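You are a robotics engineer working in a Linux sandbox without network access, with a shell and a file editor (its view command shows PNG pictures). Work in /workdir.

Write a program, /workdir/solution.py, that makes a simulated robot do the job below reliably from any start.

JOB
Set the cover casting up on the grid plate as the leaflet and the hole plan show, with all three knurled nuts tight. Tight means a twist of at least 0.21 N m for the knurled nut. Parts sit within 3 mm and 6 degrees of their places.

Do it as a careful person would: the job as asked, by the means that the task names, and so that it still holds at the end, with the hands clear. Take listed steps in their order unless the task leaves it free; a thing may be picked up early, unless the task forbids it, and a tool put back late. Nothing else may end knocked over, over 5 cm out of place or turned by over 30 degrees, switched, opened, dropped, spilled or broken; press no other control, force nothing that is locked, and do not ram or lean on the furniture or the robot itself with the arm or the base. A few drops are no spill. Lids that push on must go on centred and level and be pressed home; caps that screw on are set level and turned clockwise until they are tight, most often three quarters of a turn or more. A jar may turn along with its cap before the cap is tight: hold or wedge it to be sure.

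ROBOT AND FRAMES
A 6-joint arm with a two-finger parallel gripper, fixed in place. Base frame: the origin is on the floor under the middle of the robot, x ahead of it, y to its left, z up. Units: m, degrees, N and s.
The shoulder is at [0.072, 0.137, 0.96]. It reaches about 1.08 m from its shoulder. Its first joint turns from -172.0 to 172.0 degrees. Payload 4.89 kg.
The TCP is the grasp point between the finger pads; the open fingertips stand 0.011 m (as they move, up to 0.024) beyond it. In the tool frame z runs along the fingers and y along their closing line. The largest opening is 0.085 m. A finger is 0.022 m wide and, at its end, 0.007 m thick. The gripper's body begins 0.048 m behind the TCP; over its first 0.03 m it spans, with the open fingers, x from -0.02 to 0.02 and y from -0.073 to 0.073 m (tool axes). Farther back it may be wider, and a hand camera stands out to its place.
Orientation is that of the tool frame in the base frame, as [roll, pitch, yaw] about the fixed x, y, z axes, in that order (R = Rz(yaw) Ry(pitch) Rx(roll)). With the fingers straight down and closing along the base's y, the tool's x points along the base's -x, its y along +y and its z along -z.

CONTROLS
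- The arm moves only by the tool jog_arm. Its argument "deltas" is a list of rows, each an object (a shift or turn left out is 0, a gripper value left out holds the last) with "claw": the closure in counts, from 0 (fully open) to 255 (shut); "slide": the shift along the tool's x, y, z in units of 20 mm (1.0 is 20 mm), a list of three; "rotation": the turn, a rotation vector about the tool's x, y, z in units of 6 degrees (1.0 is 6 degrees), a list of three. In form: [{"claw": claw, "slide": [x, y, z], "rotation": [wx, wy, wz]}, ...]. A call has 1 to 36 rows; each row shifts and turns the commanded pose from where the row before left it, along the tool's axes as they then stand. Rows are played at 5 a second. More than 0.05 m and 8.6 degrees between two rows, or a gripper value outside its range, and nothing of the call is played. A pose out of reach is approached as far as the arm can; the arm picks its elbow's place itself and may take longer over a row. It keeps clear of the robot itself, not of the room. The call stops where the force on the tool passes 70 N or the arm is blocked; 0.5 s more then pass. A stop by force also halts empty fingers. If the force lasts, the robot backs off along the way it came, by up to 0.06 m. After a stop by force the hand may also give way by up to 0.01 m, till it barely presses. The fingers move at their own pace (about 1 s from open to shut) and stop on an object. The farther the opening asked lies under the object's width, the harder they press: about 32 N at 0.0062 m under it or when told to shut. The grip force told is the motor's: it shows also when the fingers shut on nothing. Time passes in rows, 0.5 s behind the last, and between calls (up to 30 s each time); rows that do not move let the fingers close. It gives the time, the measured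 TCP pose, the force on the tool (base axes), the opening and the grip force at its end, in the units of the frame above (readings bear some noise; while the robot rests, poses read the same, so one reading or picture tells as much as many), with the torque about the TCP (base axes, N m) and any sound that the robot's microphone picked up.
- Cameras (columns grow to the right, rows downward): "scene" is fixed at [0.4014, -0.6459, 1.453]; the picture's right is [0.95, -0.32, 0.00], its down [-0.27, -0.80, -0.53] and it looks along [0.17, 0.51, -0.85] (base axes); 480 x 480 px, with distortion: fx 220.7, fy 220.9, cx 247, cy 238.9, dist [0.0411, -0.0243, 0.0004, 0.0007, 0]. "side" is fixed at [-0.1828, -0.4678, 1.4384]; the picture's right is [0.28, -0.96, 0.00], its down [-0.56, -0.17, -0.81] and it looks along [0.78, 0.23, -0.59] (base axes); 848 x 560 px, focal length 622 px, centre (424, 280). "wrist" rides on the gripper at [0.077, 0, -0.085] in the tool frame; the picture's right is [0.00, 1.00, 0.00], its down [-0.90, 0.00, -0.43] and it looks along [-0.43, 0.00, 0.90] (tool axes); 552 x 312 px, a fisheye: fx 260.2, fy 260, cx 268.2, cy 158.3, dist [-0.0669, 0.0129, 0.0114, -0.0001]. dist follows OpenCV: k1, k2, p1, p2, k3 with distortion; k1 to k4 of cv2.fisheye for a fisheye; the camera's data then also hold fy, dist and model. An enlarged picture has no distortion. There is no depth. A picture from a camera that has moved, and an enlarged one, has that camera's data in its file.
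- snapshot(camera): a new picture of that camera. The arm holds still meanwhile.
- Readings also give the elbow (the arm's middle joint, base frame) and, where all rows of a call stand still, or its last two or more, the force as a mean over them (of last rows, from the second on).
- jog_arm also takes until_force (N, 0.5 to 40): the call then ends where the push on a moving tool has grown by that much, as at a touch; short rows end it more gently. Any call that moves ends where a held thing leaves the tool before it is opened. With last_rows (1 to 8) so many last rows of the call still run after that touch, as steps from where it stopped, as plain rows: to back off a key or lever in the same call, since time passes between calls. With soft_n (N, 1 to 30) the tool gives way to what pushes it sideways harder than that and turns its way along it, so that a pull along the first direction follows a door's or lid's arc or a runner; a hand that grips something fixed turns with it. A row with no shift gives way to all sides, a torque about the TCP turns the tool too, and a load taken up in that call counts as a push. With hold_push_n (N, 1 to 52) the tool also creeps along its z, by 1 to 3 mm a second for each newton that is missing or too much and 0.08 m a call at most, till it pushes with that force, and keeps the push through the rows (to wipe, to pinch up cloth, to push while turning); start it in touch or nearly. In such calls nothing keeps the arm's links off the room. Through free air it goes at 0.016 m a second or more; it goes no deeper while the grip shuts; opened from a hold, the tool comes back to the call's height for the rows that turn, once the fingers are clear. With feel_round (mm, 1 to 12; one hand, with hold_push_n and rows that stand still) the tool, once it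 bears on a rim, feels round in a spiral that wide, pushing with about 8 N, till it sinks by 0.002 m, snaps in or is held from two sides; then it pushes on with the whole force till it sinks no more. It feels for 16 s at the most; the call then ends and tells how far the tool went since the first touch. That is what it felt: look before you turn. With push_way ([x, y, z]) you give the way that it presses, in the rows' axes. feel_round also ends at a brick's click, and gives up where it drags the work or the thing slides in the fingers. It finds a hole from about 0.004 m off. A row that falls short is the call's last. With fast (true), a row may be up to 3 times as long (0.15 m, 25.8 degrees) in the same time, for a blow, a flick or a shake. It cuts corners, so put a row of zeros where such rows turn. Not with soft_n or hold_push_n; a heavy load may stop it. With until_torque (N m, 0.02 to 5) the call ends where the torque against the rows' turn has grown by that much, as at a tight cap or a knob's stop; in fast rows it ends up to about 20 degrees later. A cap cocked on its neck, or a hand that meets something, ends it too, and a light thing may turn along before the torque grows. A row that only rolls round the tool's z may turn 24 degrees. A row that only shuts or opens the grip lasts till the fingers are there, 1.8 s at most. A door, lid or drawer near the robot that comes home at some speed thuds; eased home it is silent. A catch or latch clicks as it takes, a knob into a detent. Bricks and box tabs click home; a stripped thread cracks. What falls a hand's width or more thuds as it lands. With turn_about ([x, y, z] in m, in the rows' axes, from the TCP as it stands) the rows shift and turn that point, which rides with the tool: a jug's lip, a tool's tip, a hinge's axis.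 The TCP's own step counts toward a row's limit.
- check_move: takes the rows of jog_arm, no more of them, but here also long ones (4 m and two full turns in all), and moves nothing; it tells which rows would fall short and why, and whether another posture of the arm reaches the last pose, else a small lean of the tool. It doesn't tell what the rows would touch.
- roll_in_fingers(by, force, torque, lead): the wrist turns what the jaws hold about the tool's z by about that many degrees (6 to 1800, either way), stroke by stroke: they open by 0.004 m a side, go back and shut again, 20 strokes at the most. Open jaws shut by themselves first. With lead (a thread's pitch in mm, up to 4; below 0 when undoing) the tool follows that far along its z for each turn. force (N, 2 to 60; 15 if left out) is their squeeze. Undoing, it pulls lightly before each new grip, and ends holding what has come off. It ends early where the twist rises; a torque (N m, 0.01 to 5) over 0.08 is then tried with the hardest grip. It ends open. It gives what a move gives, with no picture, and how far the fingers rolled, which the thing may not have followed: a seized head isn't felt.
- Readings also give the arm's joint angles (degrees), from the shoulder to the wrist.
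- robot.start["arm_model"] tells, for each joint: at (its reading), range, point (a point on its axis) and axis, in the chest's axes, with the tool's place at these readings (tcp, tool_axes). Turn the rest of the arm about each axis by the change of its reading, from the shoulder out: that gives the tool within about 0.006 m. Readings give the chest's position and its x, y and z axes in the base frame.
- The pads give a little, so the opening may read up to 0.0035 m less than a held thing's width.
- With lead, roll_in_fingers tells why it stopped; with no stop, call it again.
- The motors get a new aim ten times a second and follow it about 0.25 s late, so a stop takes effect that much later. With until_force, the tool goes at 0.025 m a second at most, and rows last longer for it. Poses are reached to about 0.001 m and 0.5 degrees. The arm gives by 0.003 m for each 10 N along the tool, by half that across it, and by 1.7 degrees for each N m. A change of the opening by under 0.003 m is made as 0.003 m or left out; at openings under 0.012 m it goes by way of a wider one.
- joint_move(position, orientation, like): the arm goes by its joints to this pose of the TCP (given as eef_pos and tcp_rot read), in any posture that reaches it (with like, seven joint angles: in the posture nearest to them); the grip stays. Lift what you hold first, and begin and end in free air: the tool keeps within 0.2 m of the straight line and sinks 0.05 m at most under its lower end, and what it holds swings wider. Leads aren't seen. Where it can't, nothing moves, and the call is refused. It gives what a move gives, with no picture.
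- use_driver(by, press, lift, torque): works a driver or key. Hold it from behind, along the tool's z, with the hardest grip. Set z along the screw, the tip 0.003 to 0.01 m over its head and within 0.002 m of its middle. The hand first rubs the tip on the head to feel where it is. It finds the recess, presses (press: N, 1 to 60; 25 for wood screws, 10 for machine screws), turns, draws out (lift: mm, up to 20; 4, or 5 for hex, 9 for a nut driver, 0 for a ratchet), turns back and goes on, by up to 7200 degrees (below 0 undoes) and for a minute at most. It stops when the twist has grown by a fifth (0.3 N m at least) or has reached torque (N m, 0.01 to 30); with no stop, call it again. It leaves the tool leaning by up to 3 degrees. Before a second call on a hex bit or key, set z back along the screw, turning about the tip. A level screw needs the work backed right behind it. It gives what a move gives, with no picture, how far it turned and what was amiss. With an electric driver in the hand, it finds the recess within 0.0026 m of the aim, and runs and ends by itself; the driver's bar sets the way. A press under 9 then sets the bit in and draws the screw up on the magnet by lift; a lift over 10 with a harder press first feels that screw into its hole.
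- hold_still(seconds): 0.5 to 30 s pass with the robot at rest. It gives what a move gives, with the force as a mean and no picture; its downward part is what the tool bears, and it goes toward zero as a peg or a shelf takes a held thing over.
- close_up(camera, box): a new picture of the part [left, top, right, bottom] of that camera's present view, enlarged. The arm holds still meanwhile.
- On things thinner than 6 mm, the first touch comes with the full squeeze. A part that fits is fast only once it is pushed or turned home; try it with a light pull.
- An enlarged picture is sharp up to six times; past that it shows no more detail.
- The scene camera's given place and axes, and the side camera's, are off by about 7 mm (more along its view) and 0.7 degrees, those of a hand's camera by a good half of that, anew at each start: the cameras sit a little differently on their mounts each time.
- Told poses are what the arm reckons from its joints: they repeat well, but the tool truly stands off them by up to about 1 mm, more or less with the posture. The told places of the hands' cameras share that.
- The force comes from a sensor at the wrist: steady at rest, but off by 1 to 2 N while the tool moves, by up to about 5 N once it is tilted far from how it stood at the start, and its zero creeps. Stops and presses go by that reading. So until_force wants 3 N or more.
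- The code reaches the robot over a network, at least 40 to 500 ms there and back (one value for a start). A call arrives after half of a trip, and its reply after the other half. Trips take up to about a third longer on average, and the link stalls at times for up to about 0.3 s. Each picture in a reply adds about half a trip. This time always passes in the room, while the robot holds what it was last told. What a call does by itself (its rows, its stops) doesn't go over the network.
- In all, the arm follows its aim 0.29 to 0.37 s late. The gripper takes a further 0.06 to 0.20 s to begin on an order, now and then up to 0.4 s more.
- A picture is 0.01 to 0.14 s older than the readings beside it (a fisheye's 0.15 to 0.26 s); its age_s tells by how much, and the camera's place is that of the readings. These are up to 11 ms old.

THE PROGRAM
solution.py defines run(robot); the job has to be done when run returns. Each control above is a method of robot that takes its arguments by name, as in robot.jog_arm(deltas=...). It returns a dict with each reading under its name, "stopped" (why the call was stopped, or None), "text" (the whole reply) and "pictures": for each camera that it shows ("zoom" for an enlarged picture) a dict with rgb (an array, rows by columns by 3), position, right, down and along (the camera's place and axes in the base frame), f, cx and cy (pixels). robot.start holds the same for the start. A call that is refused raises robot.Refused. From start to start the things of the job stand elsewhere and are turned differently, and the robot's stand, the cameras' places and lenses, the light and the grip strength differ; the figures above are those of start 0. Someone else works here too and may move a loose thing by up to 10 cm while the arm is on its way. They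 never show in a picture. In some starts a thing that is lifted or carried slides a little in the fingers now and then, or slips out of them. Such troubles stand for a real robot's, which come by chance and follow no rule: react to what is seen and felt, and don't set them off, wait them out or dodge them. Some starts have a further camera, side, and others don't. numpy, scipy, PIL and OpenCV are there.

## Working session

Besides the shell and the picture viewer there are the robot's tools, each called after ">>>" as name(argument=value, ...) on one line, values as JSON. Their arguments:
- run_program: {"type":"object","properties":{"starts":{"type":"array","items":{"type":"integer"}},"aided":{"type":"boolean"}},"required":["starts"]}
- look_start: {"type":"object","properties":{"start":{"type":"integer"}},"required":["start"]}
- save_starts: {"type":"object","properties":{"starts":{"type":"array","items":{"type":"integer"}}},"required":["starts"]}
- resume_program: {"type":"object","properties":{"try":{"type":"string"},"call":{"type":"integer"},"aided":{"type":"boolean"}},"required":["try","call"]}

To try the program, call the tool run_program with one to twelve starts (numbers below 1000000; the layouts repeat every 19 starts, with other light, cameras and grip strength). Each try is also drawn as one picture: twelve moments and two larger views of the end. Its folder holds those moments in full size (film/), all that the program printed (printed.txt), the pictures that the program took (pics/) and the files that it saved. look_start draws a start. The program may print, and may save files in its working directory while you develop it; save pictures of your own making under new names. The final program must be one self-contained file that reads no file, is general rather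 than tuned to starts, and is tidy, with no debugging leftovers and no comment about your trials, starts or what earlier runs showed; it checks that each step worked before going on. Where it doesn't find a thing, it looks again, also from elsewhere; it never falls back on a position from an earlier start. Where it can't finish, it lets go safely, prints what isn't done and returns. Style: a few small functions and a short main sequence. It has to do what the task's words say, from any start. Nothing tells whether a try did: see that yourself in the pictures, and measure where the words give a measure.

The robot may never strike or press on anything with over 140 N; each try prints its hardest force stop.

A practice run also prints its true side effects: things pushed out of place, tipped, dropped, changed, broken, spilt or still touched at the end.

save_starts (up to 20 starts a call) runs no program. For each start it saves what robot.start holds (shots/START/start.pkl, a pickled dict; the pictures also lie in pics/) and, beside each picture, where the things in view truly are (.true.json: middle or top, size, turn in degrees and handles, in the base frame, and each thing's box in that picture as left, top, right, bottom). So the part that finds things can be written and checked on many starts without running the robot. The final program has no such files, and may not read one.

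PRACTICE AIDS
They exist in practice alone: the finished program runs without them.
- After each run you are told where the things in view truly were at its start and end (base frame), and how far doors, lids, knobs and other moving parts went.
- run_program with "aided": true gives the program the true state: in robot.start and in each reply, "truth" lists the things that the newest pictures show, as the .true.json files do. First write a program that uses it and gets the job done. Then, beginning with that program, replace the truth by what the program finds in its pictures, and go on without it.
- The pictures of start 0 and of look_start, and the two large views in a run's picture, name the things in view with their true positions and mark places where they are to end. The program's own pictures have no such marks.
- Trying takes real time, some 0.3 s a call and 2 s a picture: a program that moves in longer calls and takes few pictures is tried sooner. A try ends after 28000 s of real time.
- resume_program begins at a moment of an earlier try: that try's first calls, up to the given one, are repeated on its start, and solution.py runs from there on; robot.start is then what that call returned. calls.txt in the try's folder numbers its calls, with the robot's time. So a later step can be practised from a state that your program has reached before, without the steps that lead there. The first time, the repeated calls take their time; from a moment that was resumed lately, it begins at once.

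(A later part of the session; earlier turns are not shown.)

>>> run_program(starts=[3,6,7,9,10,11,12,13,14,16,17])

```text
start 3: the program ran to its end; ended at 1224 s after 373 calls; force stops 0; side effects: none; picture: runs/009_start3/film.png
truly, at the start (base frame, m): rest button middle [0.792, -0.288, 0.75], turned 45.0 degrees; rest button middle [0.935, -0.207, 0.756], turned -30.0 degrees; rest button middle [0.854, -0.322, 0.756], turned -117.0 degrees; bullet dowel middle [0.975, -0.152, 0.763], turned 125.0 degrees; bullet dowel middle [0.765, -0.394, 0.763], turned -111.0 degrees; heel post middle [0.633, -0.161, 0.764], turned 8.0 degrees; heel post middle [0.92, -0.249, 0.764], turned -163.0 degrees; heel post middle [0.665, -0.082, 0.764], turned -49.0 degrees; probe ball post middle [0.863, -0.25, 0.766], turned -51.0 degrees; cover casting middle [0.503, -0.605, 0.756], turned 102.0 degrees; strap clamp middle [0.444, -0.33, 0.746], turned -91.0 degrees; thick washer middle [0.29, -0.495, 0.755], turned -135.0 degrees; strap clamp middle [0.42, -0.452, 0.746], turned 0.0 degrees; thick washer middle [0.325, -0.53, 0.755], turned -135.0 degrees; strap clamp middle [0.507, -0.235, 0.746], turned 153.0 degrees; thick washer middle [0.361, -0.566, 0.755], turned -135.0 degrees
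truly, at the end (base frame, m): rest button middle [0.64, -0.357, 0.766], turned -134.0 degrees; rest button middle [0.555, -0.329, 0.766], turned -90.0 degrees; rest button middle [0.612, -0.272, 0.766], turned -72.0 degrees; bullet dowel middle [0.669, -0.328, 0.773], turned 94.0 degrees; bullet dowel middle [0.584, -0.356, 0.774], turned -114.0 degrees; heel post middle [0.668, -0.215, 0.774], turned 69.0 degrees; heel post middle [0.697, -0.413, 0.774], turned -178.0 degrees; heel post middle [0.499, -0.385, 0.774], turned -162.0 degrees; probe ball post middle [0.611, -0.498, 0.776], turned -67.0 degrees; cover casting middle [0.612, -0.328, 0.798], turned -135.0 degrees; strap clamp middle [0.642, -0.243, 0.798], turned 46.0 degrees; thick washer middle [0.668, -0.386, 0.807], turned -144.0 degrees; strap clamp middle [0.67, -0.387, 0.798], turned -45.0 degrees; thick washer middle [0.527, -0.357, 0.807], turned 135.0 degrees; strap clamp middle [0.526, -0.359, 0.798], turned -135.0 degrees; thick washer middle [0.641, -0.244, 0.807], turned -45.0 degrees
nut for B1: the fingers did not get round it
The casting is set up and its three nuts are tight.
twist test [(0.0, -0.04), (0.7, 0.09), (1.1, 0.09), (2.1, 0.09), (2.6, 0.06), (3.0, 0.06), (3.8, 0.06), (4.3, 0.04)]
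twist test [(0.1, 0.11), (0.7, 0.23), (1.2, 0.2), (1.8, 0.24), (2.4, 0.25), (3.0, 0.28)]
twist test [(0.5, 0.07), (0.9, 0.03), (1.8, 0.0), (2.3, 0.02), (2.8, 0.01), (3.3, -0.01), (4.3, -0.01), (4.8, -0.03)]

start 6: the program ran to its end; ended at 1421 s after 421 calls; force stops 0; side effects: none; picture: runs/009_start6/film.png
truly, at the start (base frame, m): rest button middle [0.691, -0.272, 0.756], turned 70.0 degrees; rest button middle [0.729, -0.222, 0.756], turned -48.0 degrees; rest button middle [1.102, -0.063, 0.756], turned -64.0 degrees; bullet dowel middle [1.048, -0.33, 0.763], turned -116.0 degrees; bullet dowel middle [1.048, -0.222, 0.763], turned -177.0 degrees; heel post middle [0.83, -0.068, 0.764], turned 155.0 degrees; heel post middle [0.906, 0.02, 0.764], turned -56.0 degrees; heel post middle [0.825, -0.144, 0.764], turned 49.0 degrees; probe ball post middle [0.597, -0.283, 0.766], turned -154.0 degrees; cover casting middle [0.669, -0.59, 0.756], turned 6.0 degrees; strap clamp middle [0.52, -0.34, 0.746], turned -136.0 degrees; thick washer middle [0.432, -0.495, 0.755], turned -135.0 degrees; strap clamp middle [0.404, -0.659, 0.746], turned -26.0 degrees; thick washer middle [0.467, -0.53, 0.755], turned -135.0 degrees; strap clamp middle [0.513, -0.726, 0.746], turned 72.0 degrees; thick washer middle [0.502, -0.565, 0.755], turned -135.0 degrees
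truly, at the end (base frame, m): rest button middle [0.696, -0.328, 0.766], turned 129.0 degrees; rest button middle [0.753, -0.272, 0.766], turned -2.0 degrees; rest button middle [0.781, -0.357, 0.766], turned -83.0 degrees; bullet dowel middle [0.725, -0.357, 0.773], turned -44.0 degrees; bullet dowel middle [0.81, -0.329, 0.773], turned 148.0 degrees; heel post middle [0.81, -0.216, 0.774], turned -161.0 degrees; heel post middle [0.838, -0.413, 0.774], turned -90.0 degrees; heel post middle [0.64, -0.385, 0.774], turned 94.0 degrees; probe ball post middle [0.754, -0.498, 0.776], turned -154.0 degrees; cover casting middle [0.753, -0.329, 0.798], turned -135.0 degrees; strap clamp middle [0.811, -0.386, 0.798], turned -45.0 degrees; thick washer middle [0.81, -0.386, 0.807], turned -135.0 degrees; strap clamp middle [0.783, -0.243, 0.798], turned 45.0 degrees; thick washer middle [0.668, -0.357, 0.807], turned -44.0 degrees; strap clamp middle [0.667, -0.359, 0.798], turned -135.0 degrees; thick washer middle [0.782, -0.244, 0.807], turned -45.0 degrees
clamp for D4: the clamp does not go home
clamp for D4: the clamp does not go home
The casting is set up and its three nuts are tight.
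twist test [(0.1, 0.1), (0.6, 0.17), (1.1, 0.23), (1.7, 0.29)]
twist test [(0.1, 0.14), (0.6, 0.23), (1.1, 0.25), (1.6, 0.25), (2.1, 0.25), (2.8, 0.29)]
twist test [(0.1, 0.18), (0.6, 0.24), (1.1, 0.2), (1.8, 0.27)]

start 7: the program ran to its end; ended at 1397 s after 413 calls; force stops 0; side effects: none; picture: runs/009_start7/film.png
truly, at the start (base frame, m): rest button middle [0.58, -0.18, 0.756], turned -168.0 degrees; rest button middle [0.482, -0.209, 0.756], turned 146.0 degrees; rest button middle [0.61, -0.138, 0.756], turned 22.0 degrees; bullet dowel middle [0.887, -0.244, 0.763], turned -91.0 degrees; bullet dowel middle [0.739, 0.049, 0.763], turned -108.0 degrees; heel post middle [0.765, -0.359, 0.764], turned 3.0 degrees; heel post middle [0.798, -0.472, 0.764], turned -149.0 degrees; heel post middle [0.653, -0.182, 0.764], turned 114.0 degrees; probe ball post middle [0.732, -0.417, 0.766], turned -31.0 degrees; cover casting middle [0.296, -0.749, 0.756], turned -5.0 degrees; strap clamp middle [0.375, -0.309, 0.746], turned 67.0 degrees; thick washer middle [0.219, -0.495, 0.755], turned -135.0 degrees; strap clamp middle [0.21, -0.63, 0.746], turned 168.0 degrees; thick washer middle [0.255, -0.53, 0.755], turned -135.0 degrees; strap clamp middle [0.466, -0.608, 0.746], turned -79.0 degrees; thick washer middle [0.29, -0.566, 0.755], turned -135.0 degrees
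truly, at the end (base frame, m): rest button middle [0.484, -0.329, 0.766], turned 131.0 degrees; rest button middle [0.569, -0.358, 0.766], turned 10.0 degrees; rest button middle [0.541, -0.272, 0.766], turned 66.0 degrees; bullet dowel middle [0.598, -0.329, 0.773], turned -106.0 degrees; bullet dowel middle [0.512, -0.357, 0.773], turned 0.0 degrees; heel post middle [0.428, -0.386, 0.774], turned -86.0 degrees; heel post middle [0.626, -0.414, 0.774], turned -74.0 degrees; heel post middle [0.598, -0.216, 0.774], turned 174.0 degrees; probe ball post middle [0.541, -0.499, 0.776], turned -45.0 degrees; cover casting middle [0.541, -0.329, 0.798], turned -135.0 degrees; strap clamp middle [0.599, -0.387, 0.798], turned -45.0 degrees; thick washer middle [0.597, -0.386, 0.807], turned -135.0 degrees; strap clamp middle [0.454, -0.359, 0.798], turned -135.0 degrees; thick washer middle [0.456, -0.357, 0.807], turned 135.0 degrees; strap clamp middle [0.571, -0.243, 0.798], turned 45.0 degrees; thick washer middle [0.569, -0.244, 0.807], turned -45.0 degrees
button for C1: stopped in row 4: the held thing left the tool; the commanded pose is now the measured one
dowel for E2: it slipped from the fingers
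nut for B1: stopped in row 5: the held thing left the tool; the commanded pose is now the measured one
The casting is set up and its three nuts are tight.
twist test [(0.2, 0.17), (0.7, 0.12), (1.3, 0.28)]
twist test [(0.1, 0.25), (0.4, 0.26), (0.9, 0.28)]
twist test [(0.1, 0.09), (0.6, 0.2), (1.2, 0.27)]

start 9: the program ran to its end; ended at 1255 s after 361 calls; force stops 0; side effects: none; picture: runs/009_start9/film.png
truly, at the start (base frame, m): rest button middle [0.828, -0.015, 0.756], turned 123.0 degrees; rest button middle [0.781, -0.208, 0.756], turned 40.0 degrees; rest button middle [0.663, 0.07, 0.756], turned 165.0 degrees; bullet dowel middle [0.663, -0.39, 0.763], turned 157.0 degrees; bullet dowel middle [0.482, -0.091, 0.763], turned 11.0 degrees; heel post middle [0.683, -0.335, 0.764], turned -58.0 degrees; heel post middle [0.709, -0.228, 0.764], turned -113.0 degrees; heel post middle [0.89, -0.141, 0.764], turned 61.0 degrees; probe ball post middle [0.535, -0.064, 0.766], turned -132.0 degrees; cover casting middle [0.379, -0.545, 0.756], turned -49.0 degrees; strap clamp middle [0.234, -0.374, 0.746], turned 21.0 degrees; thick washer middle [0.184, -0.46, 0.755], turned -135.0 degrees; strap clamp middle [0.305, -0.42, 0.746], turned -147.0 degrees; thick washer middle [0.219, -0.495, 0.755], turned -135.0 degrees; strap clamp middle [0.335, -0.274, 0.746], turned 9.0 degrees; thick washer middle [0.255, -0.53, 0.755], turned -135.0 degrees
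truly, at the end (base frame, m): rest button middle [0.506, -0.237, 0.766], turned 152.0 degrees; rest button middle [0.534, -0.322, 0.766], turned 2.0 degrees; rest button middle [0.449, -0.293, 0.766], turned 60.0 degrees; bullet dowel middle [0.478, -0.322, 0.774], turned 155.0 degrees; bullet dowel middle [0.562, -0.294, 0.774], turned -1.0 degrees; heel post middle [0.591, -0.378, 0.774], turned -58.0 degrees; heel post middle [0.562, -0.18, 0.774], turned -52.0 degrees; heel post middle [0.393, -0.35, 0.774], turned -44.0 degrees; probe ball post middle [0.506, -0.463, 0.776], turned -163.0 degrees; cover casting middle [0.506, -0.295, 0.798], turned -135.0 degrees; strap clamp middle [0.563, -0.352, 0.798], turned -45.0 degrees; thick washer middle [0.562, -0.35, 0.807], turned -135.0 degrees; strap clamp middle [0.419, -0.323, 0.798], turned -135.0 degrees; thick washer middle [0.421, -0.322, 0.807], turned 135.0 degrees; strap clamp middle [0.535, -0.207, 0.798], turned 45.0 degrees; thick washer middle [0.534, -0.209, 0.807], turned -45.0 degrees
button for C1: the fingers did not get round it
The casting is set up and its three nuts are tight.
twist test [(0.1, 0.21), (0.6, 0.31)]
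twist test [(0.7, -0.04), (1.4, -0.03), (1.7, 0.19), (2.1, 0.13), (2.6, 0.25), (3.3, 0.35)]
twist test [(0.1, 0.18), (0.6, 0.3)]

start 10: the program ran to its end; ended at 1325 s after 386 calls; force stops 0; side effects: none; picture: runs/009_start10/film.png
truly, at the start (base frame, m): rest button middle [0.989, -0.141, 0.756], turned -88.0 degrees; rest button middle [0.801, -0.233, 0.756], turned -70.0 degrees; rest button middle [0.878, -0.331, 0.756], turned -30.0 degrees; bullet dowel middle [0.853, 0.009, 0.763], turned 65.0 degrees; bullet dowel middle [0.896, -0.017, 0.763], turned 53.0 degrees; heel post middle [0.841, -0.266, 0.764], turned -149.0 degrees; heel post middle [0.632, -0.175, 0.764], turned 143.0 degrees; heel post middle [0.51, -0.262, 0.764], turned 107.0 degrees; probe ball post middle [0.764, -0.404, 0.766], turned 105.0 degrees; cover casting middle [0.47, -0.648, 0.756], turned 150.0 degrees; strap clamp middle [0.396, -0.385, 0.746], turned -120.0 degrees; thick washer middle [0.29, -0.495, 0.755], turned -135.0 degrees; strap clamp middle [0.44, -0.487, 0.746], turned 34.0 degrees; thick washer middle [0.325, -0.53, 0.755], turned -135.0 degrees; strap clamp middle [0.202, -0.494, 0.746], turned -134.0 degrees; thick washer middle [0.361, -0.566, 0.755], turned -135.0 degrees
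truly, at the end (base frame, m): rest button middle [0.555, -0.329, 0.766], turned -178.0 degrees; rest button middle [0.64, -0.357, 0.766], turned 106.0 degrees; rest button middle [0.612, -0.273, 0.766], turned 15.0 degrees; bullet dowel middle [0.584, -0.357, 0.773], turned 4.0 degrees; bullet dowel middle [0.668, -0.329, 0.773], turned 23.0 degrees; heel post middle [0.696, -0.413, 0.774], turned -149.0 degrees; heel post middle [0.498, -0.385, 0.774], turned 53.0 degrees; heel post middle [0.668, -0.215, 0.774], turned -178.0 degrees; probe ball post middle [0.611, -0.498, 0.776], turned 105.0 degrees; cover casting middle [0.612, -0.329, 0.798], turned -135.0 degrees; strap clamp middle [0.526, -0.358, 0.798], turned -135.0 degrees; thick washer middle [0.668, -0.386, 0.807], turned -135.0 degrees; strap clamp middle [0.669, -0.387, 0.798], turned -45.0 degrees; thick washer middle [0.526, -0.358, 0.807], turned 135.0 degrees; strap clamp middle [0.641, -0.243, 0.798], turned 45.0 degrees; thick washer middle [0.64, -0.244, 0.807], turned -45.0 degrees
button for D3: the button does not go home
The casting is set up and its three nuts are tight.
twist test [(0.1, 0.1), (0.6, 0.16), (1.2, 0.2), (1.8, 0.29)]
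twist test [(0.3, 0.25), (0.8, 0.22), (1.3, 0.25), (1.8, 0.36)]
twist test [(0.1, 0.18), (0.7, 0.32)]

start 11: the program ran to its end; ended at 1410 s after 413 calls; force stops 0; side effects: none; picture: runs/009_start11/film.png
truly, at the start (base frame, m): rest button middle [0.937, -0.219, 0.756], turned -43.0 degrees; rest button middle [0.668, -0.117, 0.756], turned 17.0 degrees; rest button middle [0.893, -0.24, 0.756], turned 112.0 degrees; bullet dowel middle [0.784, 0.059, 0.763], turned 69.0 degrees; bullet dowel middle [0.697, -0.083, 0.763], turned -92.0 degrees; heel post middle [0.965, -0.261, 0.764], turned 14.0 degrees; heel post middle [0.999, -0.197, 0.764], turned 60.0 degrees; heel post middle [0.872, -0.378, 0.764], turned 122.0 degrees; probe ball post middle [0.83, 0.033, 0.766], turned 177.0 degrees; cover casting middle [0.582, -0.483, 0.756], turned -17.0 degrees; strap clamp middle [0.495, -0.242, 0.746], turned 29.0 degrees; thick washer middle [0.36, -0.424, 0.755], turned -132.0 degrees; strap clamp middle [0.305, -0.399, 0.746], turned 24.0 degrees; thick washer middle [0.396, -0.459, 0.755], turned -135.0 degrees; strap clamp middle [0.53, -0.595, 0.746], turned -35.0 degrees; thick washer middle [0.432, -0.495, 0.755], turned -135.0 degrees
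truly, at the end (base frame, m): rest button middle [0.626, -0.258, 0.766], turned -119.0 degrees; rest button middle [0.683, -0.201, 0.766], turned 32.0 degrees; rest button middle [0.711, -0.286, 0.766], turned 37.0 degrees; bullet dowel middle [0.739, -0.259, 0.774], turned 26.0 degrees; bullet dowel middle [0.655, -0.286, 0.774], turned 106.0 degrees; heel post middle [0.569, -0.314, 0.774], turned 30.0 degrees; heel post middle [0.767, -0.343, 0.774], turned 150.0 degrees; heel post middle [0.739, -0.144, 0.774], turned 62.0 degrees; probe ball post middle [0.683, -0.427, 0.776], turned 147.0 degrees; cover casting middle [0.684, -0.259, 0.798], turned -135.0 degrees; strap clamp middle [0.741, -0.316, 0.798], turned -45.0 degrees; thick washer middle [0.598, -0.286, 0.807], turned -42.0 degrees; strap clamp middle [0.596, -0.288, 0.798], turned -135.0 degrees; thick washer middle [0.711, -0.173, 0.807], turned -45.0 degrees; strap clamp middle [0.712, -0.172, 0.798], turned 45.0 degrees; thick washer middle [0.739, -0.315, 0.807], turned 40.0 degrees
dowel for C3: stopped in row 5: the held thing left the tool; the commanded pose is now the measured one
dowel for E2: stopped in row 4: the held thing left the tool; the commanded pose is now the measured one
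washer for B1: it slipped from the fingers
The casting is set up and its three nuts are tight.
twist test [(0.3, 0.09), (0.7, 0.1), (1.6, 0.0), (1.9, 0.03), (2.9, 0.06), (3.3, 0.05), (3.7, 0.03), (4.8, 0.02)]
twist test [(0.5, 0.15), (1.2, 0.15), (1.7, 0.15), (2.3, 0.15), (2.9, 0.13), (3.4, 0.18), (4.0, 0.15), (4.7, 0.13)]
twist test [(0.2, 0.15), (0.7, 0.21), (1.3, 0.23), (2.0, 0.26), (2.6, 0.25), (3.2, 0.24), (3.9, 0.2), (4.5, 0.2)]

start 12: the program ran to its end; ended at 1141 s after 340 calls; force stops 0; side effects: none; picture: runs/009_start12/film.png
truly, at the start (base frame, m): rest button middle [0.91, -0.166, 0.756], turned 71.0 degrees; rest button middle [0.495, -0.231, 0.756], turned -92.0 degrees; rest button middle [0.858, -0.02, 0.756], turned 70.0 degrees; bullet dowel middle [0.967, 0.005, 0.763], turned -118.0 degrees; bullet dowel middle [0.493, -0.156, 0.763], turned -18.0 degrees; heel post middle [0.667, -0.122, 0.764], turned -24.0 degrees; heel post middle [0.589, -0.127, 0.764], turned 67.0 degrees; heel post middle [0.563, -0.092, 0.764], turned 148.0 degrees; probe ball post middle [0.549, -0.16, 0.766], turned -97.0 degrees; cover casting middle [0.491, -0.525, 0.756], turned -90.0 degrees; strap clamp middle [0.209, -0.42, 0.746], turned 60.0 degrees; thick washer middle [0.255, -0.46, 0.755], turned -135.0 degrees; strap clamp middle [0.374, -0.434, 0.746], turned -60.0 degrees; thick washer middle [0.29, -0.495, 0.755], turned -135.0 degrees; strap clamp middle [0.376, -0.305, 0.746], turned -28.0 degrees; thick washer middle [0.325, -0.53, 0.755], turned -135.0 degrees
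truly, at the end (base frame, m): rest button middle [0.52, -0.294, 0.766], turned -20.0 degrees; rest button middle [0.576, -0.237, 0.766], turned -31.0 degrees; rest button middle [0.605, -0.322, 0.766], turned 39.0 degrees; bullet dowel middle [0.549, -0.322, 0.773], turned -119.0 degrees; bullet dowel middle [0.633, -0.293, 0.773], turned -32.0 degrees; heel post middle [0.463, -0.349, 0.774], turned -113.0 degrees; heel post middle [0.661, -0.378, 0.774], turned 36.0 degrees; heel post middle [0.633, -0.18, 0.774], turned -153.0 degrees; probe ball post middle [0.576, -0.463, 0.776], turned -127.0 degrees; cover casting middle [0.577, -0.294, 0.798], turned -135.0 degrees; strap clamp middle [0.634, -0.351, 0.798], turned -45.0 degrees; thick washer middle [0.633, -0.35, 0.807], turned -135.0 degrees; strap clamp middle [0.606, -0.208, 0.798], turned 45.0 degrees; thick washer middle [0.492, -0.322, 0.807], turned 136.0 degrees; strap clamp middle [0.491, -0.323, 0.798], turned -135.0 degrees; thick washer middle [0.605, -0.209, 0.807], turned -45.0 degrees
The casting is set up and its three nuts are tight.
twist test [(0.3, 0.16), (1.0, 0.26), (1.1, 0.31)]
twist test [(0.2, 0.18), (0.4, 0.16), (1.3, 0.12), (2.0, 0.19), (2.5, 0.18), (3.3, 0.15), (3.7, 0.13), (4.5, 0.17)]
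twist test [(0.2, 0.18), (0.7, 0.16), (1.2, 0.23), (1.7, 0.22), (2.3, 0.21), (3.1, 0.22), (3.6, 0.22), (4.2, 0.26)]

start 13: the program ran to its end; ended at 1248 s after 364 calls; force stops 0; side effects: none; picture: runs/009_start13/film.png
truly, at the start (base frame, m): rest button middle [0.837, 0.334, 0.756], turned -1.0 degrees; rest button middle [0.637, -0.093, 0.756], turned 114.0 degrees; rest button middle [0.709, 0.296, 0.756], turned -78.0 degrees; bullet dowel middle [0.798, 0.33, 0.763], turned -177.0 degrees; bullet dowel middle [0.716, 0.388, 0.763], turned -171.0 degrees; heel post middle [0.57, 0.119, 0.764], turned -92.0 degrees; heel post middle [0.881, 0.159, 0.764], turned 46.0 degrees; heel post middle [0.71, 0.104, 0.764], turned -116.0 degrees; probe ball post middle [0.602, -0.033, 0.766], turned 38.0 degrees; cover casting middle [0.828, -0.342, 0.756], turned -120.0 degrees; strap clamp middle [0.591, -0.329, 0.746], turned 127.0 degrees; thick washer middle [0.605, -0.445, 0.755], turned -90.0 degrees; strap clamp middle [0.698, -0.33, 0.746], turned 122.0 degrees; thick washer middle [0.655, -0.445, 0.755], turned -90.0 degrees; strap clamp middle [0.738, -0.574, 0.746], turned -87.0 degrees; thick washer middle [0.705, -0.445, 0.755], turned -90.0 degrees
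truly, at the end (base frame, m): rest button middle [0.755, -0.1, 0.766], turned 73.0 degrees; rest button middle [0.675, -0.14, 0.766], turned -153.0 degrees; bullet dowel middle [0.755, -0.06, 0.773], turned 137.0 degrees; bullet dowel middle [0.715, -0.14, 0.774], turned 174.0 degrees; heel post middle [0.675, 0.02, 0.774], turned -167.0 degrees; heel post middle [0.675, -0.22, 0.774], turned -29.0 degrees; heel post middle [0.835, -0.1, 0.774], turned -131.0 degrees; probe ball post middle [0.835, -0.22, 0.776], turned 22.0 degrees; cover casting middle [0.716, -0.101, 0.798], turned -90.0 degrees; strap clamp middle [0.676, -0.018, 0.798], turned 90.0 degrees; thick washer middle [0.794, -0.101, 0.807], turned -87.0 degrees; strap clamp middle [0.796, -0.1, 0.798], turned 0.0 degrees; thick washer middle [0.675, -0.18, 0.807], turned 180.0 degrees; strap clamp middle [0.676, -0.182, 0.798], turned -90.0 degrees; thick washer middle [0.676, -0.02, 0.807], turned -180.0 degrees; knurled nut middle [0.675, -0.18, 0.82], turned 118.0 degrees
button for D3: the fingers did not get round it
The casting is set up and its three nuts are tight.
twist test [(0.1, 0.16), (0.5, 0.17), (1.0, 0.21), (1.5, 0.15), (2.0, 0.26), (2.5, 0.31)]
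twist test [(0.3, 0.18), (0.9, 0.26), (1.5, 0.3)]
twist test [(0.4, 0.2), (0.9, 0.19), (1.3, 0.18), (1.8, 0.16), (2.7, 0.16), (3.2, 0.13), (3.8, 0.12), (4.3, 0.13)]

start 14: the program ran to its end; ended at 1428 s after 380 calls; force stops 0; side effects: none; picture: runs/009_start14/film.png
truly, at the start (base frame, m): rest button middle [0.971, -0.168, 0.756], turned 100.0 degrees; rest button middle [0.724, 0.069, 0.756], turned -97.0 degrees; rest button middle [0.88, -0.184, 0.756], turned -2.0 degrees; bullet dowel middle [0.767, -0.122, 0.763], turned -180.0 degrees; bullet dowel middle [0.536, -0.19, 0.763], turned -71.0 degrees; heel post middle [0.906, 0.028, 0.764], turned 118.0 degrees; heel post middle [0.65, -0.078, 0.764], turned 87.0 degrees; heel post middle [0.836, -0.237, 0.764], turned -124.0 degrees; probe ball post middle [0.658, -0.022, 0.766], turned 26.0 degrees; cover casting middle [0.491, -0.48, 0.756], turned -163.0 degrees; strap clamp middle [0.204, -0.558, 0.746], turned 163.0 degrees; thick washer middle [0.29, -0.424, 0.755], turned -135.0 degrees; strap clamp middle [0.444, -0.246, 0.746], turned 90.0 degrees; thick washer middle [0.325, -0.46, 0.755], turned -135.0 degrees; strap clamp middle [0.366, -0.664, 0.746], turned 100.0 degrees; thick washer middle [0.361, -0.495, 0.755], turned -135.0 degrees
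truly, at the end (base frame, m): rest button middle [0.555, -0.258, 0.766], turned 9.0 degrees; rest button middle [0.64, -0.286, 0.766], turned 92.0 degrees; rest button middle [0.612, -0.202, 0.766], turned 28.0 degrees; bullet dowel middle [0.584, -0.287, 0.773], turned 105.0 degrees; bullet dowel middle [0.668, -0.258, 0.773], turned -87.0 degrees; heel post middle [0.668, -0.145, 0.774], turned 148.0 degrees; heel post middle [0.499, -0.314, 0.774], turned -17.0 degrees; heel post middle [0.696, -0.343, 0.774], turned -170.0 degrees; probe ball post middle [0.612, -0.428, 0.776], turned -4.0 degrees; cover casting middle [0.612, -0.259, 0.798], turned -135.0 degrees; strap clamp middle [0.669, -0.317, 0.798], turned -45.0 degrees; thick washer middle [0.668, -0.315, 0.807], turned -135.0 degrees; strap clamp middle [0.641, -0.172, 0.798], turned 45.0 degrees; thick washer middle [0.527, -0.286, 0.807], turned 136.0 degrees; strap clamp middle [0.525, -0.289, 0.798], turned -135.0 degrees; thick washer middle [0.64, -0.173, 0.807], turned -45.0 degrees
button for C1: the fingers did not get round it
The casting is set up and its three nuts are tight.
twist test [(0.5, 0.1), (1.1, 0.06), (1.7, 0.09), (2.3, 0.09), (3.0, 0.04), (3.3, 0.06), (3.9, 0.04), (4.6, 0.04)]
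twist test [(0.5, 0.02), (1.2, -0.01), (1.8, 0.03), (2.0, -0.02), (2.7, -0.07), (3.4, -0.02), (4.1, -0.04), (5.0, -0.14)]
twist test [(0.5, 0.22), (1.0, 0.19), (1.6, 0.22), (2.1, 0.2), (2.7, 0.17), (3.3, 0.25), (3.9, 0.11), (4.4, 0.27)]

start 16: the program ran to its end; ended at 452 s after 141 calls; force stops 0; side effects: none; picture: runs/009_start16/film.png
truly, at the start (base frame, m): rest button middle [1.022, 0.005, 0.756], turned 159.0 degrees; rest button middle [0.758, -0.012, 0.756], turned 17.0 degrees; rest button middle [0.978, -0.273, 0.756], turned 34.0 degrees; bullet dowel middle [0.794, 0.08, 0.763], turned 124.0 degrees; bullet dowel middle [0.892, -0.268, 0.763], turned 34.0 degrees; heel post middle [0.778, -0.166, 0.764], turned -60.0 degrees; heel post middle [0.868, -0.364, 0.764], turned -158.0 degrees; heel post middle [0.847, 0.094, 0.764], turned -65.0 degrees; probe ball post middle [0.559, -0.215, 0.766], turned 63.0 degrees; cover casting middle [0.567, -0.555, 0.756], turned 109.0 degrees; strap clamp middle [0.455, -0.262, 0.746], turned -161.0 degrees; thick washer middle [0.325, -0.459, 0.755], turned -135.0 degrees; strap clamp middle [0.399, -0.375, 0.746], turned 89.0 degrees; thick washer middle [0.361, -0.494, 0.755], turned -138.0 degrees; strap clamp middle [0.608, -0.139, 0.746], turned 151.0 degrees; thick washer middle [0.396, -0.53, 0.755], turned -135.0 degrees
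truly, at the end (base frame, m): rest button middle [0.59, -0.293, 0.766], turned 113.0 degrees; rest button middle [0.647, -0.237, 0.766], turned 47.0 degrees; rest button middle [1.05, -0.225, 0.75], turned -66.0 degrees; bullet dowel middle [0.794, 0.08, 0.763], turned 124.0 degrees; bullet dowel middle [0.892, -0.268, 0.763], turned 34.0 degrees; heel post middle [0.778, -0.166, 0.764], turned -60.0 degrees; heel post middle [0.868, -0.364, 0.764], turned -158.0 degrees; heel post middle [0.847, 0.094, 0.764], turned -65.0 degrees; probe ball post middle [0.559, -0.215, 0.766], turned 63.0 degrees; cover casting middle [0.567, -0.555, 0.756], turned 109.0 degrees; strap clamp middle [0.455, -0.262, 0.746], turned -161.0 degrees; thick washer middle [0.325, -0.459, 0.755], turned -135.0 degrees; strap clamp middle [0.399, -0.375, 0.746], turned 89.0 degrees; thick washer middle [0.361, -0.494, 0.755], turned -138.0 degrees; strap clamp middle [0.608, -0.139, 0.746], turned 151.0 degrees; thick washer middle [0.396, -0.53, 0.755], turned -135.0 degrees
button for E1: the fingers did not get round it
button for D3: there is no room to grip the button
button for D3: there is no room to grip the button
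button for D3: there is no room to grip the button
button for D3: there is no room to grip the button
button for D3: there is no room to grip the button
button for D3: there is no room to grip the button
button for D3: there is no room to grip the button
Stopped: the button could not be set at D3. Not done: button at D3, dowel at C3, dowel at E2, heel at A1, heel at G1, heel at D5, casting at D2, clamp at B1, clamp at F1, clamp at D4, washer at B1, washer at F1, washer at D4, nut at B1, nut at F1, nut at D4, ball at G5

start 17: the program ran to its end; ended at 1201 s after 329 calls; force stops 0; side effects: none; picture: runs/009_start17/film.png
truly, at the start (base frame, m): rest button middle [0.985, -0.181, 0.756], turned 15.0 degrees; rest button middle [0.883, -0.321, 0.756], turned 62.0 degrees; rest button middle [0.863, -0.24, 0.756], turned -146.0 degrees; bullet dowel middle [0.732, -0.029, 0.763], turned 51.0 degrees; bullet dowel middle [0.805, -0.19, 0.763], turned -94.0 degrees; heel post middle [0.555, -0.169, 0.764], turned -117.0 degrees; heel post middle [0.664, -0.124, 0.764], turned 80.0 degrees; heel post middle [0.723, -0.438, 0.764], turned 100.0 degrees; probe ball post middle [0.92, -0.247, 0.766], turned -144.0 degrees; cover casting middle [0.523, -0.566, 0.756], turned -152.0 degrees; strap clamp middle [0.371, -0.347, 0.746], turned -147.0 degrees; thick washer middle [0.325, -0.46, 0.755], turned -135.0 degrees; strap clamp middle [0.501, -0.244, 0.746], turned -137.0 degrees; thick washer middle [0.361, -0.495, 0.755], turned -135.0 degrees; strap clamp middle [0.419, -0.424, 0.746], turned -174.0 degrees; thick washer middle [0.396, -0.53, 0.755], turned -135.0 degrees
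truly, at the end (base frame, m): rest button middle [0.675, -0.322, 0.766], turned -15.0 degrees; rest button middle [0.647, -0.237, 0.766], turned 108.0 degrees; rest button middle [0.591, -0.294, 0.766], turned -87.0 degrees; bullet dowel middle [0.703, -0.294, 0.773], turned 22.0 degrees; bullet dowel middle [0.619, -0.322, 0.773], turned -124.0 degrees; heel post middle [0.703, -0.18, 0.774], turned -57.0 degrees; heel post middle [0.534, -0.35, 0.774], turned -11.0 degrees; heel post middle [0.732, -0.378, 0.774], turned 99.0 degrees; probe ball post middle [0.647, -0.463, 0.776], turned -159.0 degrees; cover casting middle [0.647, -0.294, 0.798], turned -135.0 degrees; strap clamp middle [0.705, -0.351, 0.798], turned -45.0 degrees; thick washer middle [0.704, -0.35, 0.807], turned -135.0 degrees; strap clamp middle [0.677, -0.208, 0.798], turned 45.0 degrees; thick washer middle [0.562, -0.322, 0.807], turned 135.0 degrees; strap clamp middle [0.56, -0.323, 0.798], turned -135.0 degrees; thick washer middle [0.676, -0.209, 0.807], turned -45.0 degrees
The casting is set up and its three nuts are tight.
twist test [(0.2, 0.24), (0.7, 0.38)]
twist test [(0.4, 0.26), (0.9, 0.28)]
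twist test [(0.2, 0.31)]
```

```bash
cd /workdir/runs; grep -c "NO KEY" 009_start*/log.txt | tr '\n' ' '; for s in 3 6 7 9 10 11 12 13 14 17; do echo -n "start $s: grip "; grep -B12 "twist test" 009_start$s/log.txt | grep -o "g=[0-9.]*" | sed -n '8p'; grep -h "fingers rolled" 009_start$s/log.txt | sed 's/.*rolled: \([0-9.]*\).*strokes: \([0-9]*\).*/\1(\2)/' | tr '\n' ' '; echo; done; grep -n -A48 "PRINT The casting" 009_start14/log.txt | cut -c1-200
```

```text
009_start10/log.txt:0 009_start11/log.txt:0 009_start12/log.txt:0 009_start13/log.txt:0 009_start14/log.txt:0 009_start16/log.txt:0 009_start17/log.txt:0 009_start3/log.txt:0 009_start6/log.txt:0 009_start7/log.txt:0 009_start9/log.txt:0 start 3: grip g=25.1
1060.0(7) 900.0(6) 240.0(4) 1060.0(7) 900.0(6) 266.0(4) 1050.0(7) 900.0(6) 273.0(4) 
start 6: grip g=22.8
1050.0(7) 900.0(6) 242.0(4) 1050.0(7) 900.0(6) 241.0(4) 1060.0(7) 900.0(6) 241.0(4) 
start 7: grip g=36.0
1050.0(7) 900.0(6) 241.0(4) 1050.0(7) 900.0(6) 241.0(4) 1050.0(7) 900.0(6) 241.0(4) 
start 9: grip g=26.6
1050.0(7) 890.0(6) 243.0(4) 1050.0(7) 900.0(6) 242.0(4) 1050.0(7) 900.0(6) 243.0(4) 
start 10: grip g=36.7
1060.0(7) 900.0(6) 204.0(4) 1060.0(7) 900.0(6) 204.0(4) 1050.0(7) 900.0(6) 244.0(4) 
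start 11: grip g=24.2
1050.0(7) 900.0(6) 243.0(4) 1050.0(7) 900.0(6) 262.0(4) 1060.0(7) 900.0(6) 237.0(4) 
start 12: grip g=30.8
1060.0(7) 900.0(6) 242.0(4) 1060.0(7) 900.0(6) 242.0(4) 1050.0(7) 900.0(6) 242.0(4) 
start 13: grip g=38.1
1050.0(7) 900.0(6) 242.0(4) 1050.0(7) 900.0(6) 242.0(4) 1050.0(7) 900.0(6) 242.0(4) 
start 14: grip g=42.8
1050.0(7) 900.0(6) 266.0(4) 1050.0(7) 900.0(6) 240.0(4) 1050.0(7) 900.0(6) 266.0(4) 
start 17: grip g=43.9
1050.0(7) 900.0(6) 237.0(4) 1050.0(7) 900.0(6) 230.0(4) 1050.0(7) 900.0(6) 255.0(4) 
476:PRINT The casting is set up and its three nuts are tight.
477-free_hand 
478-  #341 t=1350 jog_arm rows=5  pos=[0.6134, -0.4288, 0.9594] F=[0.6, -0.7, 0.5] T=[0.12, 0.11, -0.01] w=0.0252 g=0.0 stop=None
479-  #342 t=1353 jog_arm rows=7  pos=[0.669, -0.3154, 0.8802] F=[0.3, -0.8, 0.4] T=[0.13, 0.08, 0.0] w=0.0364 g=0.1 stop=None
480-  #343 t=1356 jog_arm rows=12 {'until_force': 5} pos=[0.669, -0.3154, 0.8405] F=[0.5, -0.7, 0.9] T=[0.11, 0.11, -0.01] w=0.0364 g=0.1 stop=None
481-  #344 t=1358 jog_arm rows=1  pos=[0.6688, -0.3156, 0.8407] F=[-0.2, -1.0, 0.7] T=[0.16, 0.02, -0.1] w=0.0293 g=42.7 stop=None
482-  #345 t=1360 jog_arm rows=3  pos=[0.6688, -0.3156, 0.8407] F=[0.6, -0.9, 0.8] T=[0.03, 0.17, 0.0] w=0.0293 g=42.5 stop=None
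483-  #346 t=1362 jog_arm rows=3  pos=[0.6687, -0.3156, 0.8407] F=[-0.2, -1.3, 0.9] T=[0.11, 0.1, -0.04] w=0.0293 g=43.1 stop=None
484-  #347 t=1363 jog_arm rows=3  pos=[0.6687, -0.3156, 0.8407] F=[0.9, -0.2, 0.9] T=[0.09, 0.09, -0.01] w=0.0293 g=42.5 stop=None
485-  #348 t=1365 jog_arm rows=3  pos=[0.6687, -0.3156, 0.8406] F=[0.6, -0.6, 1.3] T=[0.04, 0.15, -0.01] w=0.0293 g=42.8 stop=None
486-  #349 t=1367 jog_arm rows=3  pos=[0.6687, -0.3156, 0.8406] F=[-0.4, -1.3, 0.9] T=[0.1, 0.1, -0.06] w=0.0289 g=43.2 stop=None
487-  #350 t=1368 jog_arm rows=3  pos=[0.6687, -0.3156, 0.8406] F=[-0.1, -1.0, 0.9] T=[0.07, 0.19, -0.04] w=0.0289 g=42.6 stop=None
488-  #351 t=1370 jog_arm rows=3  pos=[0.6687, -0.3156, 0.8406] F=[0.2, -0.5, 0.9] T=[-0.02, 0.14, -0.06] w=0.0289 g=42.8 stop=None
489-  #352 t=1372 jog_arm rows=3  pos=[0.6687, -0.3156, 0.8406] F=[0.4, -0.3, 0.7] T=[-0.02, 0.12, -0.06] w=0.0289 g=42.9 stop=None
490-PRINT twist test [(0.5, 0.1), (1.1, 0.06), (1.7, 0.09), (2.3, 0.09), (3.0, 0.04), (3.3, 0.06), (3.9, 0.04), (4.6, 0.04)]
491-  #353 t=1374 jog_arm rows=1  pos=[0.6687, -0.3156, 0.8406] F=[0.4, -0.5, 0.9] T=[0.07, 0.1, -0.01] w=0.0368 g=0.2 stop=None
492-  #354 t=1376 jog_arm rows=6  pos=[0.669, -0.3154, 0.8907] F=[0.5, -0.5, 0.3] T=[0.08, 0.12, -0.03] w=0.0368 g=0.3 stop=None
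493-  #355 t=1378 jog_arm rows=7  pos=[0.6407, -0.1732, 0.8803] F=[0.6, -0.8, 0.5] T=[0.12, 0.13, -0.01] w=0.0368 g=0.0 stop=None
494-  #356 t=1382 jog_arm rows=12 {'until_force': 5} pos=[0.6406, -0.1734, 0.84] F=[0.7, -0.7, 0.3] T=[0.1, 0.12, -0.01] w=0.0368 g=0.1 stop=None
495-  #357 t=1384 jog_arm rows=1  pos=[0.6403, -0.1734, 0.8401] F=[-0.3, -0.6, 0.6] T=[0.24, 0.13, -0.04] w=0.0293 g=42.8 stop=None
496-  #358 t=1386 jog_arm rows=3  pos=[0.6403, -0.1735, 0.8401] F=[0.6, -1.5, 0.9] T=[0.11, 0.15, -0.02] w=0.0293 g=43.0 stop=None
497-  #359 t=1387 jog_arm rows=3  pos=[0.6403, -0.1735, 0.8401] F=[0.9, -0.2, 0.6] T=[0.2, 0.14, -0.05] w=0.0293 g=42.1 stop=None
498-  #360 t=1389 jog_arm rows=3  pos=[0.6403, -0.1735, 0.84] F=[1.5, -1.0, 0.8] T=[0.07, 0.16, -0.01] w=0.0293 g=42.1 stop=None
499-  #361 t=1390 jog_arm rows=3  pos=[0.6403, -0.1735, 0.84] F=[1.0, -0.4, 0.6] T=[-0.07, 0.18, -0.06] w=0.0293 g=42.9 stop=None
500-  #362 t=1392 jog_arm rows=3  pos=[0.6402, -0.1735, 0.84] F=[0.3, 0.0, 0.9] T=[0.18, 0.08, -0.11] w=0.0289 g=42.6 stop=None
501-  #363 t=1394 jog_arm rows=3  pos=[0.6402, -0.1735, 0.84] F=[0.6, 0.2, 2.0] T=[0.08, 0.13, -0.06] w=0.0289 g=42.9 stop=None
502-  #364 t=1396 jog_arm rows=3  pos=[0.6402, -0.1735, 0.84] F=[1.0, 0.2, 0.6] T=[0.06, 0.11, -0.08] w=0.0289 g=42.9 stop=None
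503-  #365 t=1397 jog_arm rows=3  pos=[0.6402, -0.1735, 0.8399] F=[0.5, -0.8, 0.5] T=[0.04, 0.11, -0.18] w=0.0283 g=42.6 stop=None
504-PRINT twist test [(0.5, 0.02), (1.2, -0.01), (1.8, 0.03), (2.0, -0.02), (2.7, -0.07), (3.4, -0.02), (4.1, -0.04), (5.0, -0.14)]
505-  #366 t=1399 jog_arm rows=1  pos=[0.6402, -0.1735, 0.8399] F=[0.5, -0.7, 0.6] T=[0.12, 0.11, -0.01] w=0.0368 g=0.0 stop=None
506-  #367 t=1402 jog_arm rows=6  pos=[0.6402, -0.1735, 0.8901] F=[0.2, -0.5, 0.3] T=[0.09, 0.07, -0.01] w=0.0368 g=0.0 stop=None
507-  #368 t=1404 jog_arm rows=7  pos=[0.5279, -0.2866, 0.8817] F=[0.7, -0.5, 0.2] T=[0.09, 0.15, -0.02] w=0.0368 g=0.0 stop=None
508-  #369 t=1408 jog_arm rows=13 {'until_force': 5} pos=[0.5279, -0.2867, 0.8389] F=[0.8, -0.6, 0.8] T=[0.09, 0.15, -0.01] w=0.0368 g=0.1 stop=None
509-  #370 t=1410 jog_arm rows=1  pos=[0.5276, -0.2869, 0.839] F=[0.4, -2.0, 0.0] T=[-0.07, 0.2, 0.15] w=0.0279 g=42.5 stop=None
510-  #371 t=1411 jog_arm rows=3  pos=[0.5276, -0.2869, 0.839] F=[1.5, -0.1, 0.3] T=[-0.01, 0.1, 0.37] w=0.0279 g=42.7 stop=None
511-  #372 t=1413 jog_arm rows=3  pos=[0.5276, -0.2869, 0.839] F=[1.2, -1.8, 0.2] T=[0.03, 0.38, 0.34] w=0.0279 g=43.1 stop=None
512-  #373 t=1415 jog_arm rows=3  pos=[0.5276, -0.2869, 0.839] F=[1.3, -0.5, 0.4] T=[0.07, 0.0, 0.37] w=0.0279 g=42.8 stop=None
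513-  #374 t=1416 jog_arm rows=3  pos=[0.5276, -0.2869, 0.839] F=[1.2, -1.7, 0.2] T=[0.01, 0.42, 0.35] w=0.0279 g=42.8 stop=None
514-  #375 t=1418 jog_arm rows=3  pos=[0.5276, -0.287, 0.839] F=[0.7, 0.2, 0.8] T=[0.13, -0.07, 0.32] w=0.0279 g=42.2 stop=None
515-  #376 t=1420 jog_arm rows=3  pos=[0.5276, -0.287, 0.839] F=[1.1, -2.0, 0.6] T=[0.05, 0.4, 0.4] w=0.0279 g=42.8 stop=None
516-  #377 t=1421 jog_arm rows=3  pos=[0.5276, -0.287, 0.839] F=[-1.6, 0.0, 2.3] T=[0.32, -0.15, 0.26] w=0.0279 g=42.5 stop=None
517-  #378 t=1423 jog_arm rows=3  pos=[0.5276, -0.2869, 0.839] F=[1.3, -4.7, 0.3] T=[-0.08, 0.29, 0.42] w=0.0279 g=42.6 stop=None
518-PRINT twist test [(0.5, 0.22), (1.0, 0.19), (1.6, 0.22), (2.1, 0.2), (2.7, 0.17), (3.3, 0.25), (3.9, 0.11), (4.4, 0.27)]
519-  #379 t=1426 jog_arm rows=1  pos=[0.5276, -0.2869, 0.839] F=[0.7, -0.5, 0.5] T=[0.09, 0.14, 0.0] w=0.0372 g=0.0 stop=None
520-  #380 t=1428 jog_arm rows=6  pos=[0.5276, -0.2868, 0.889] F=[0.1, -0.7, 0.2] T=[0.11, 0.04, -0.02] w=0.0372 g=0.1 stop=None
```

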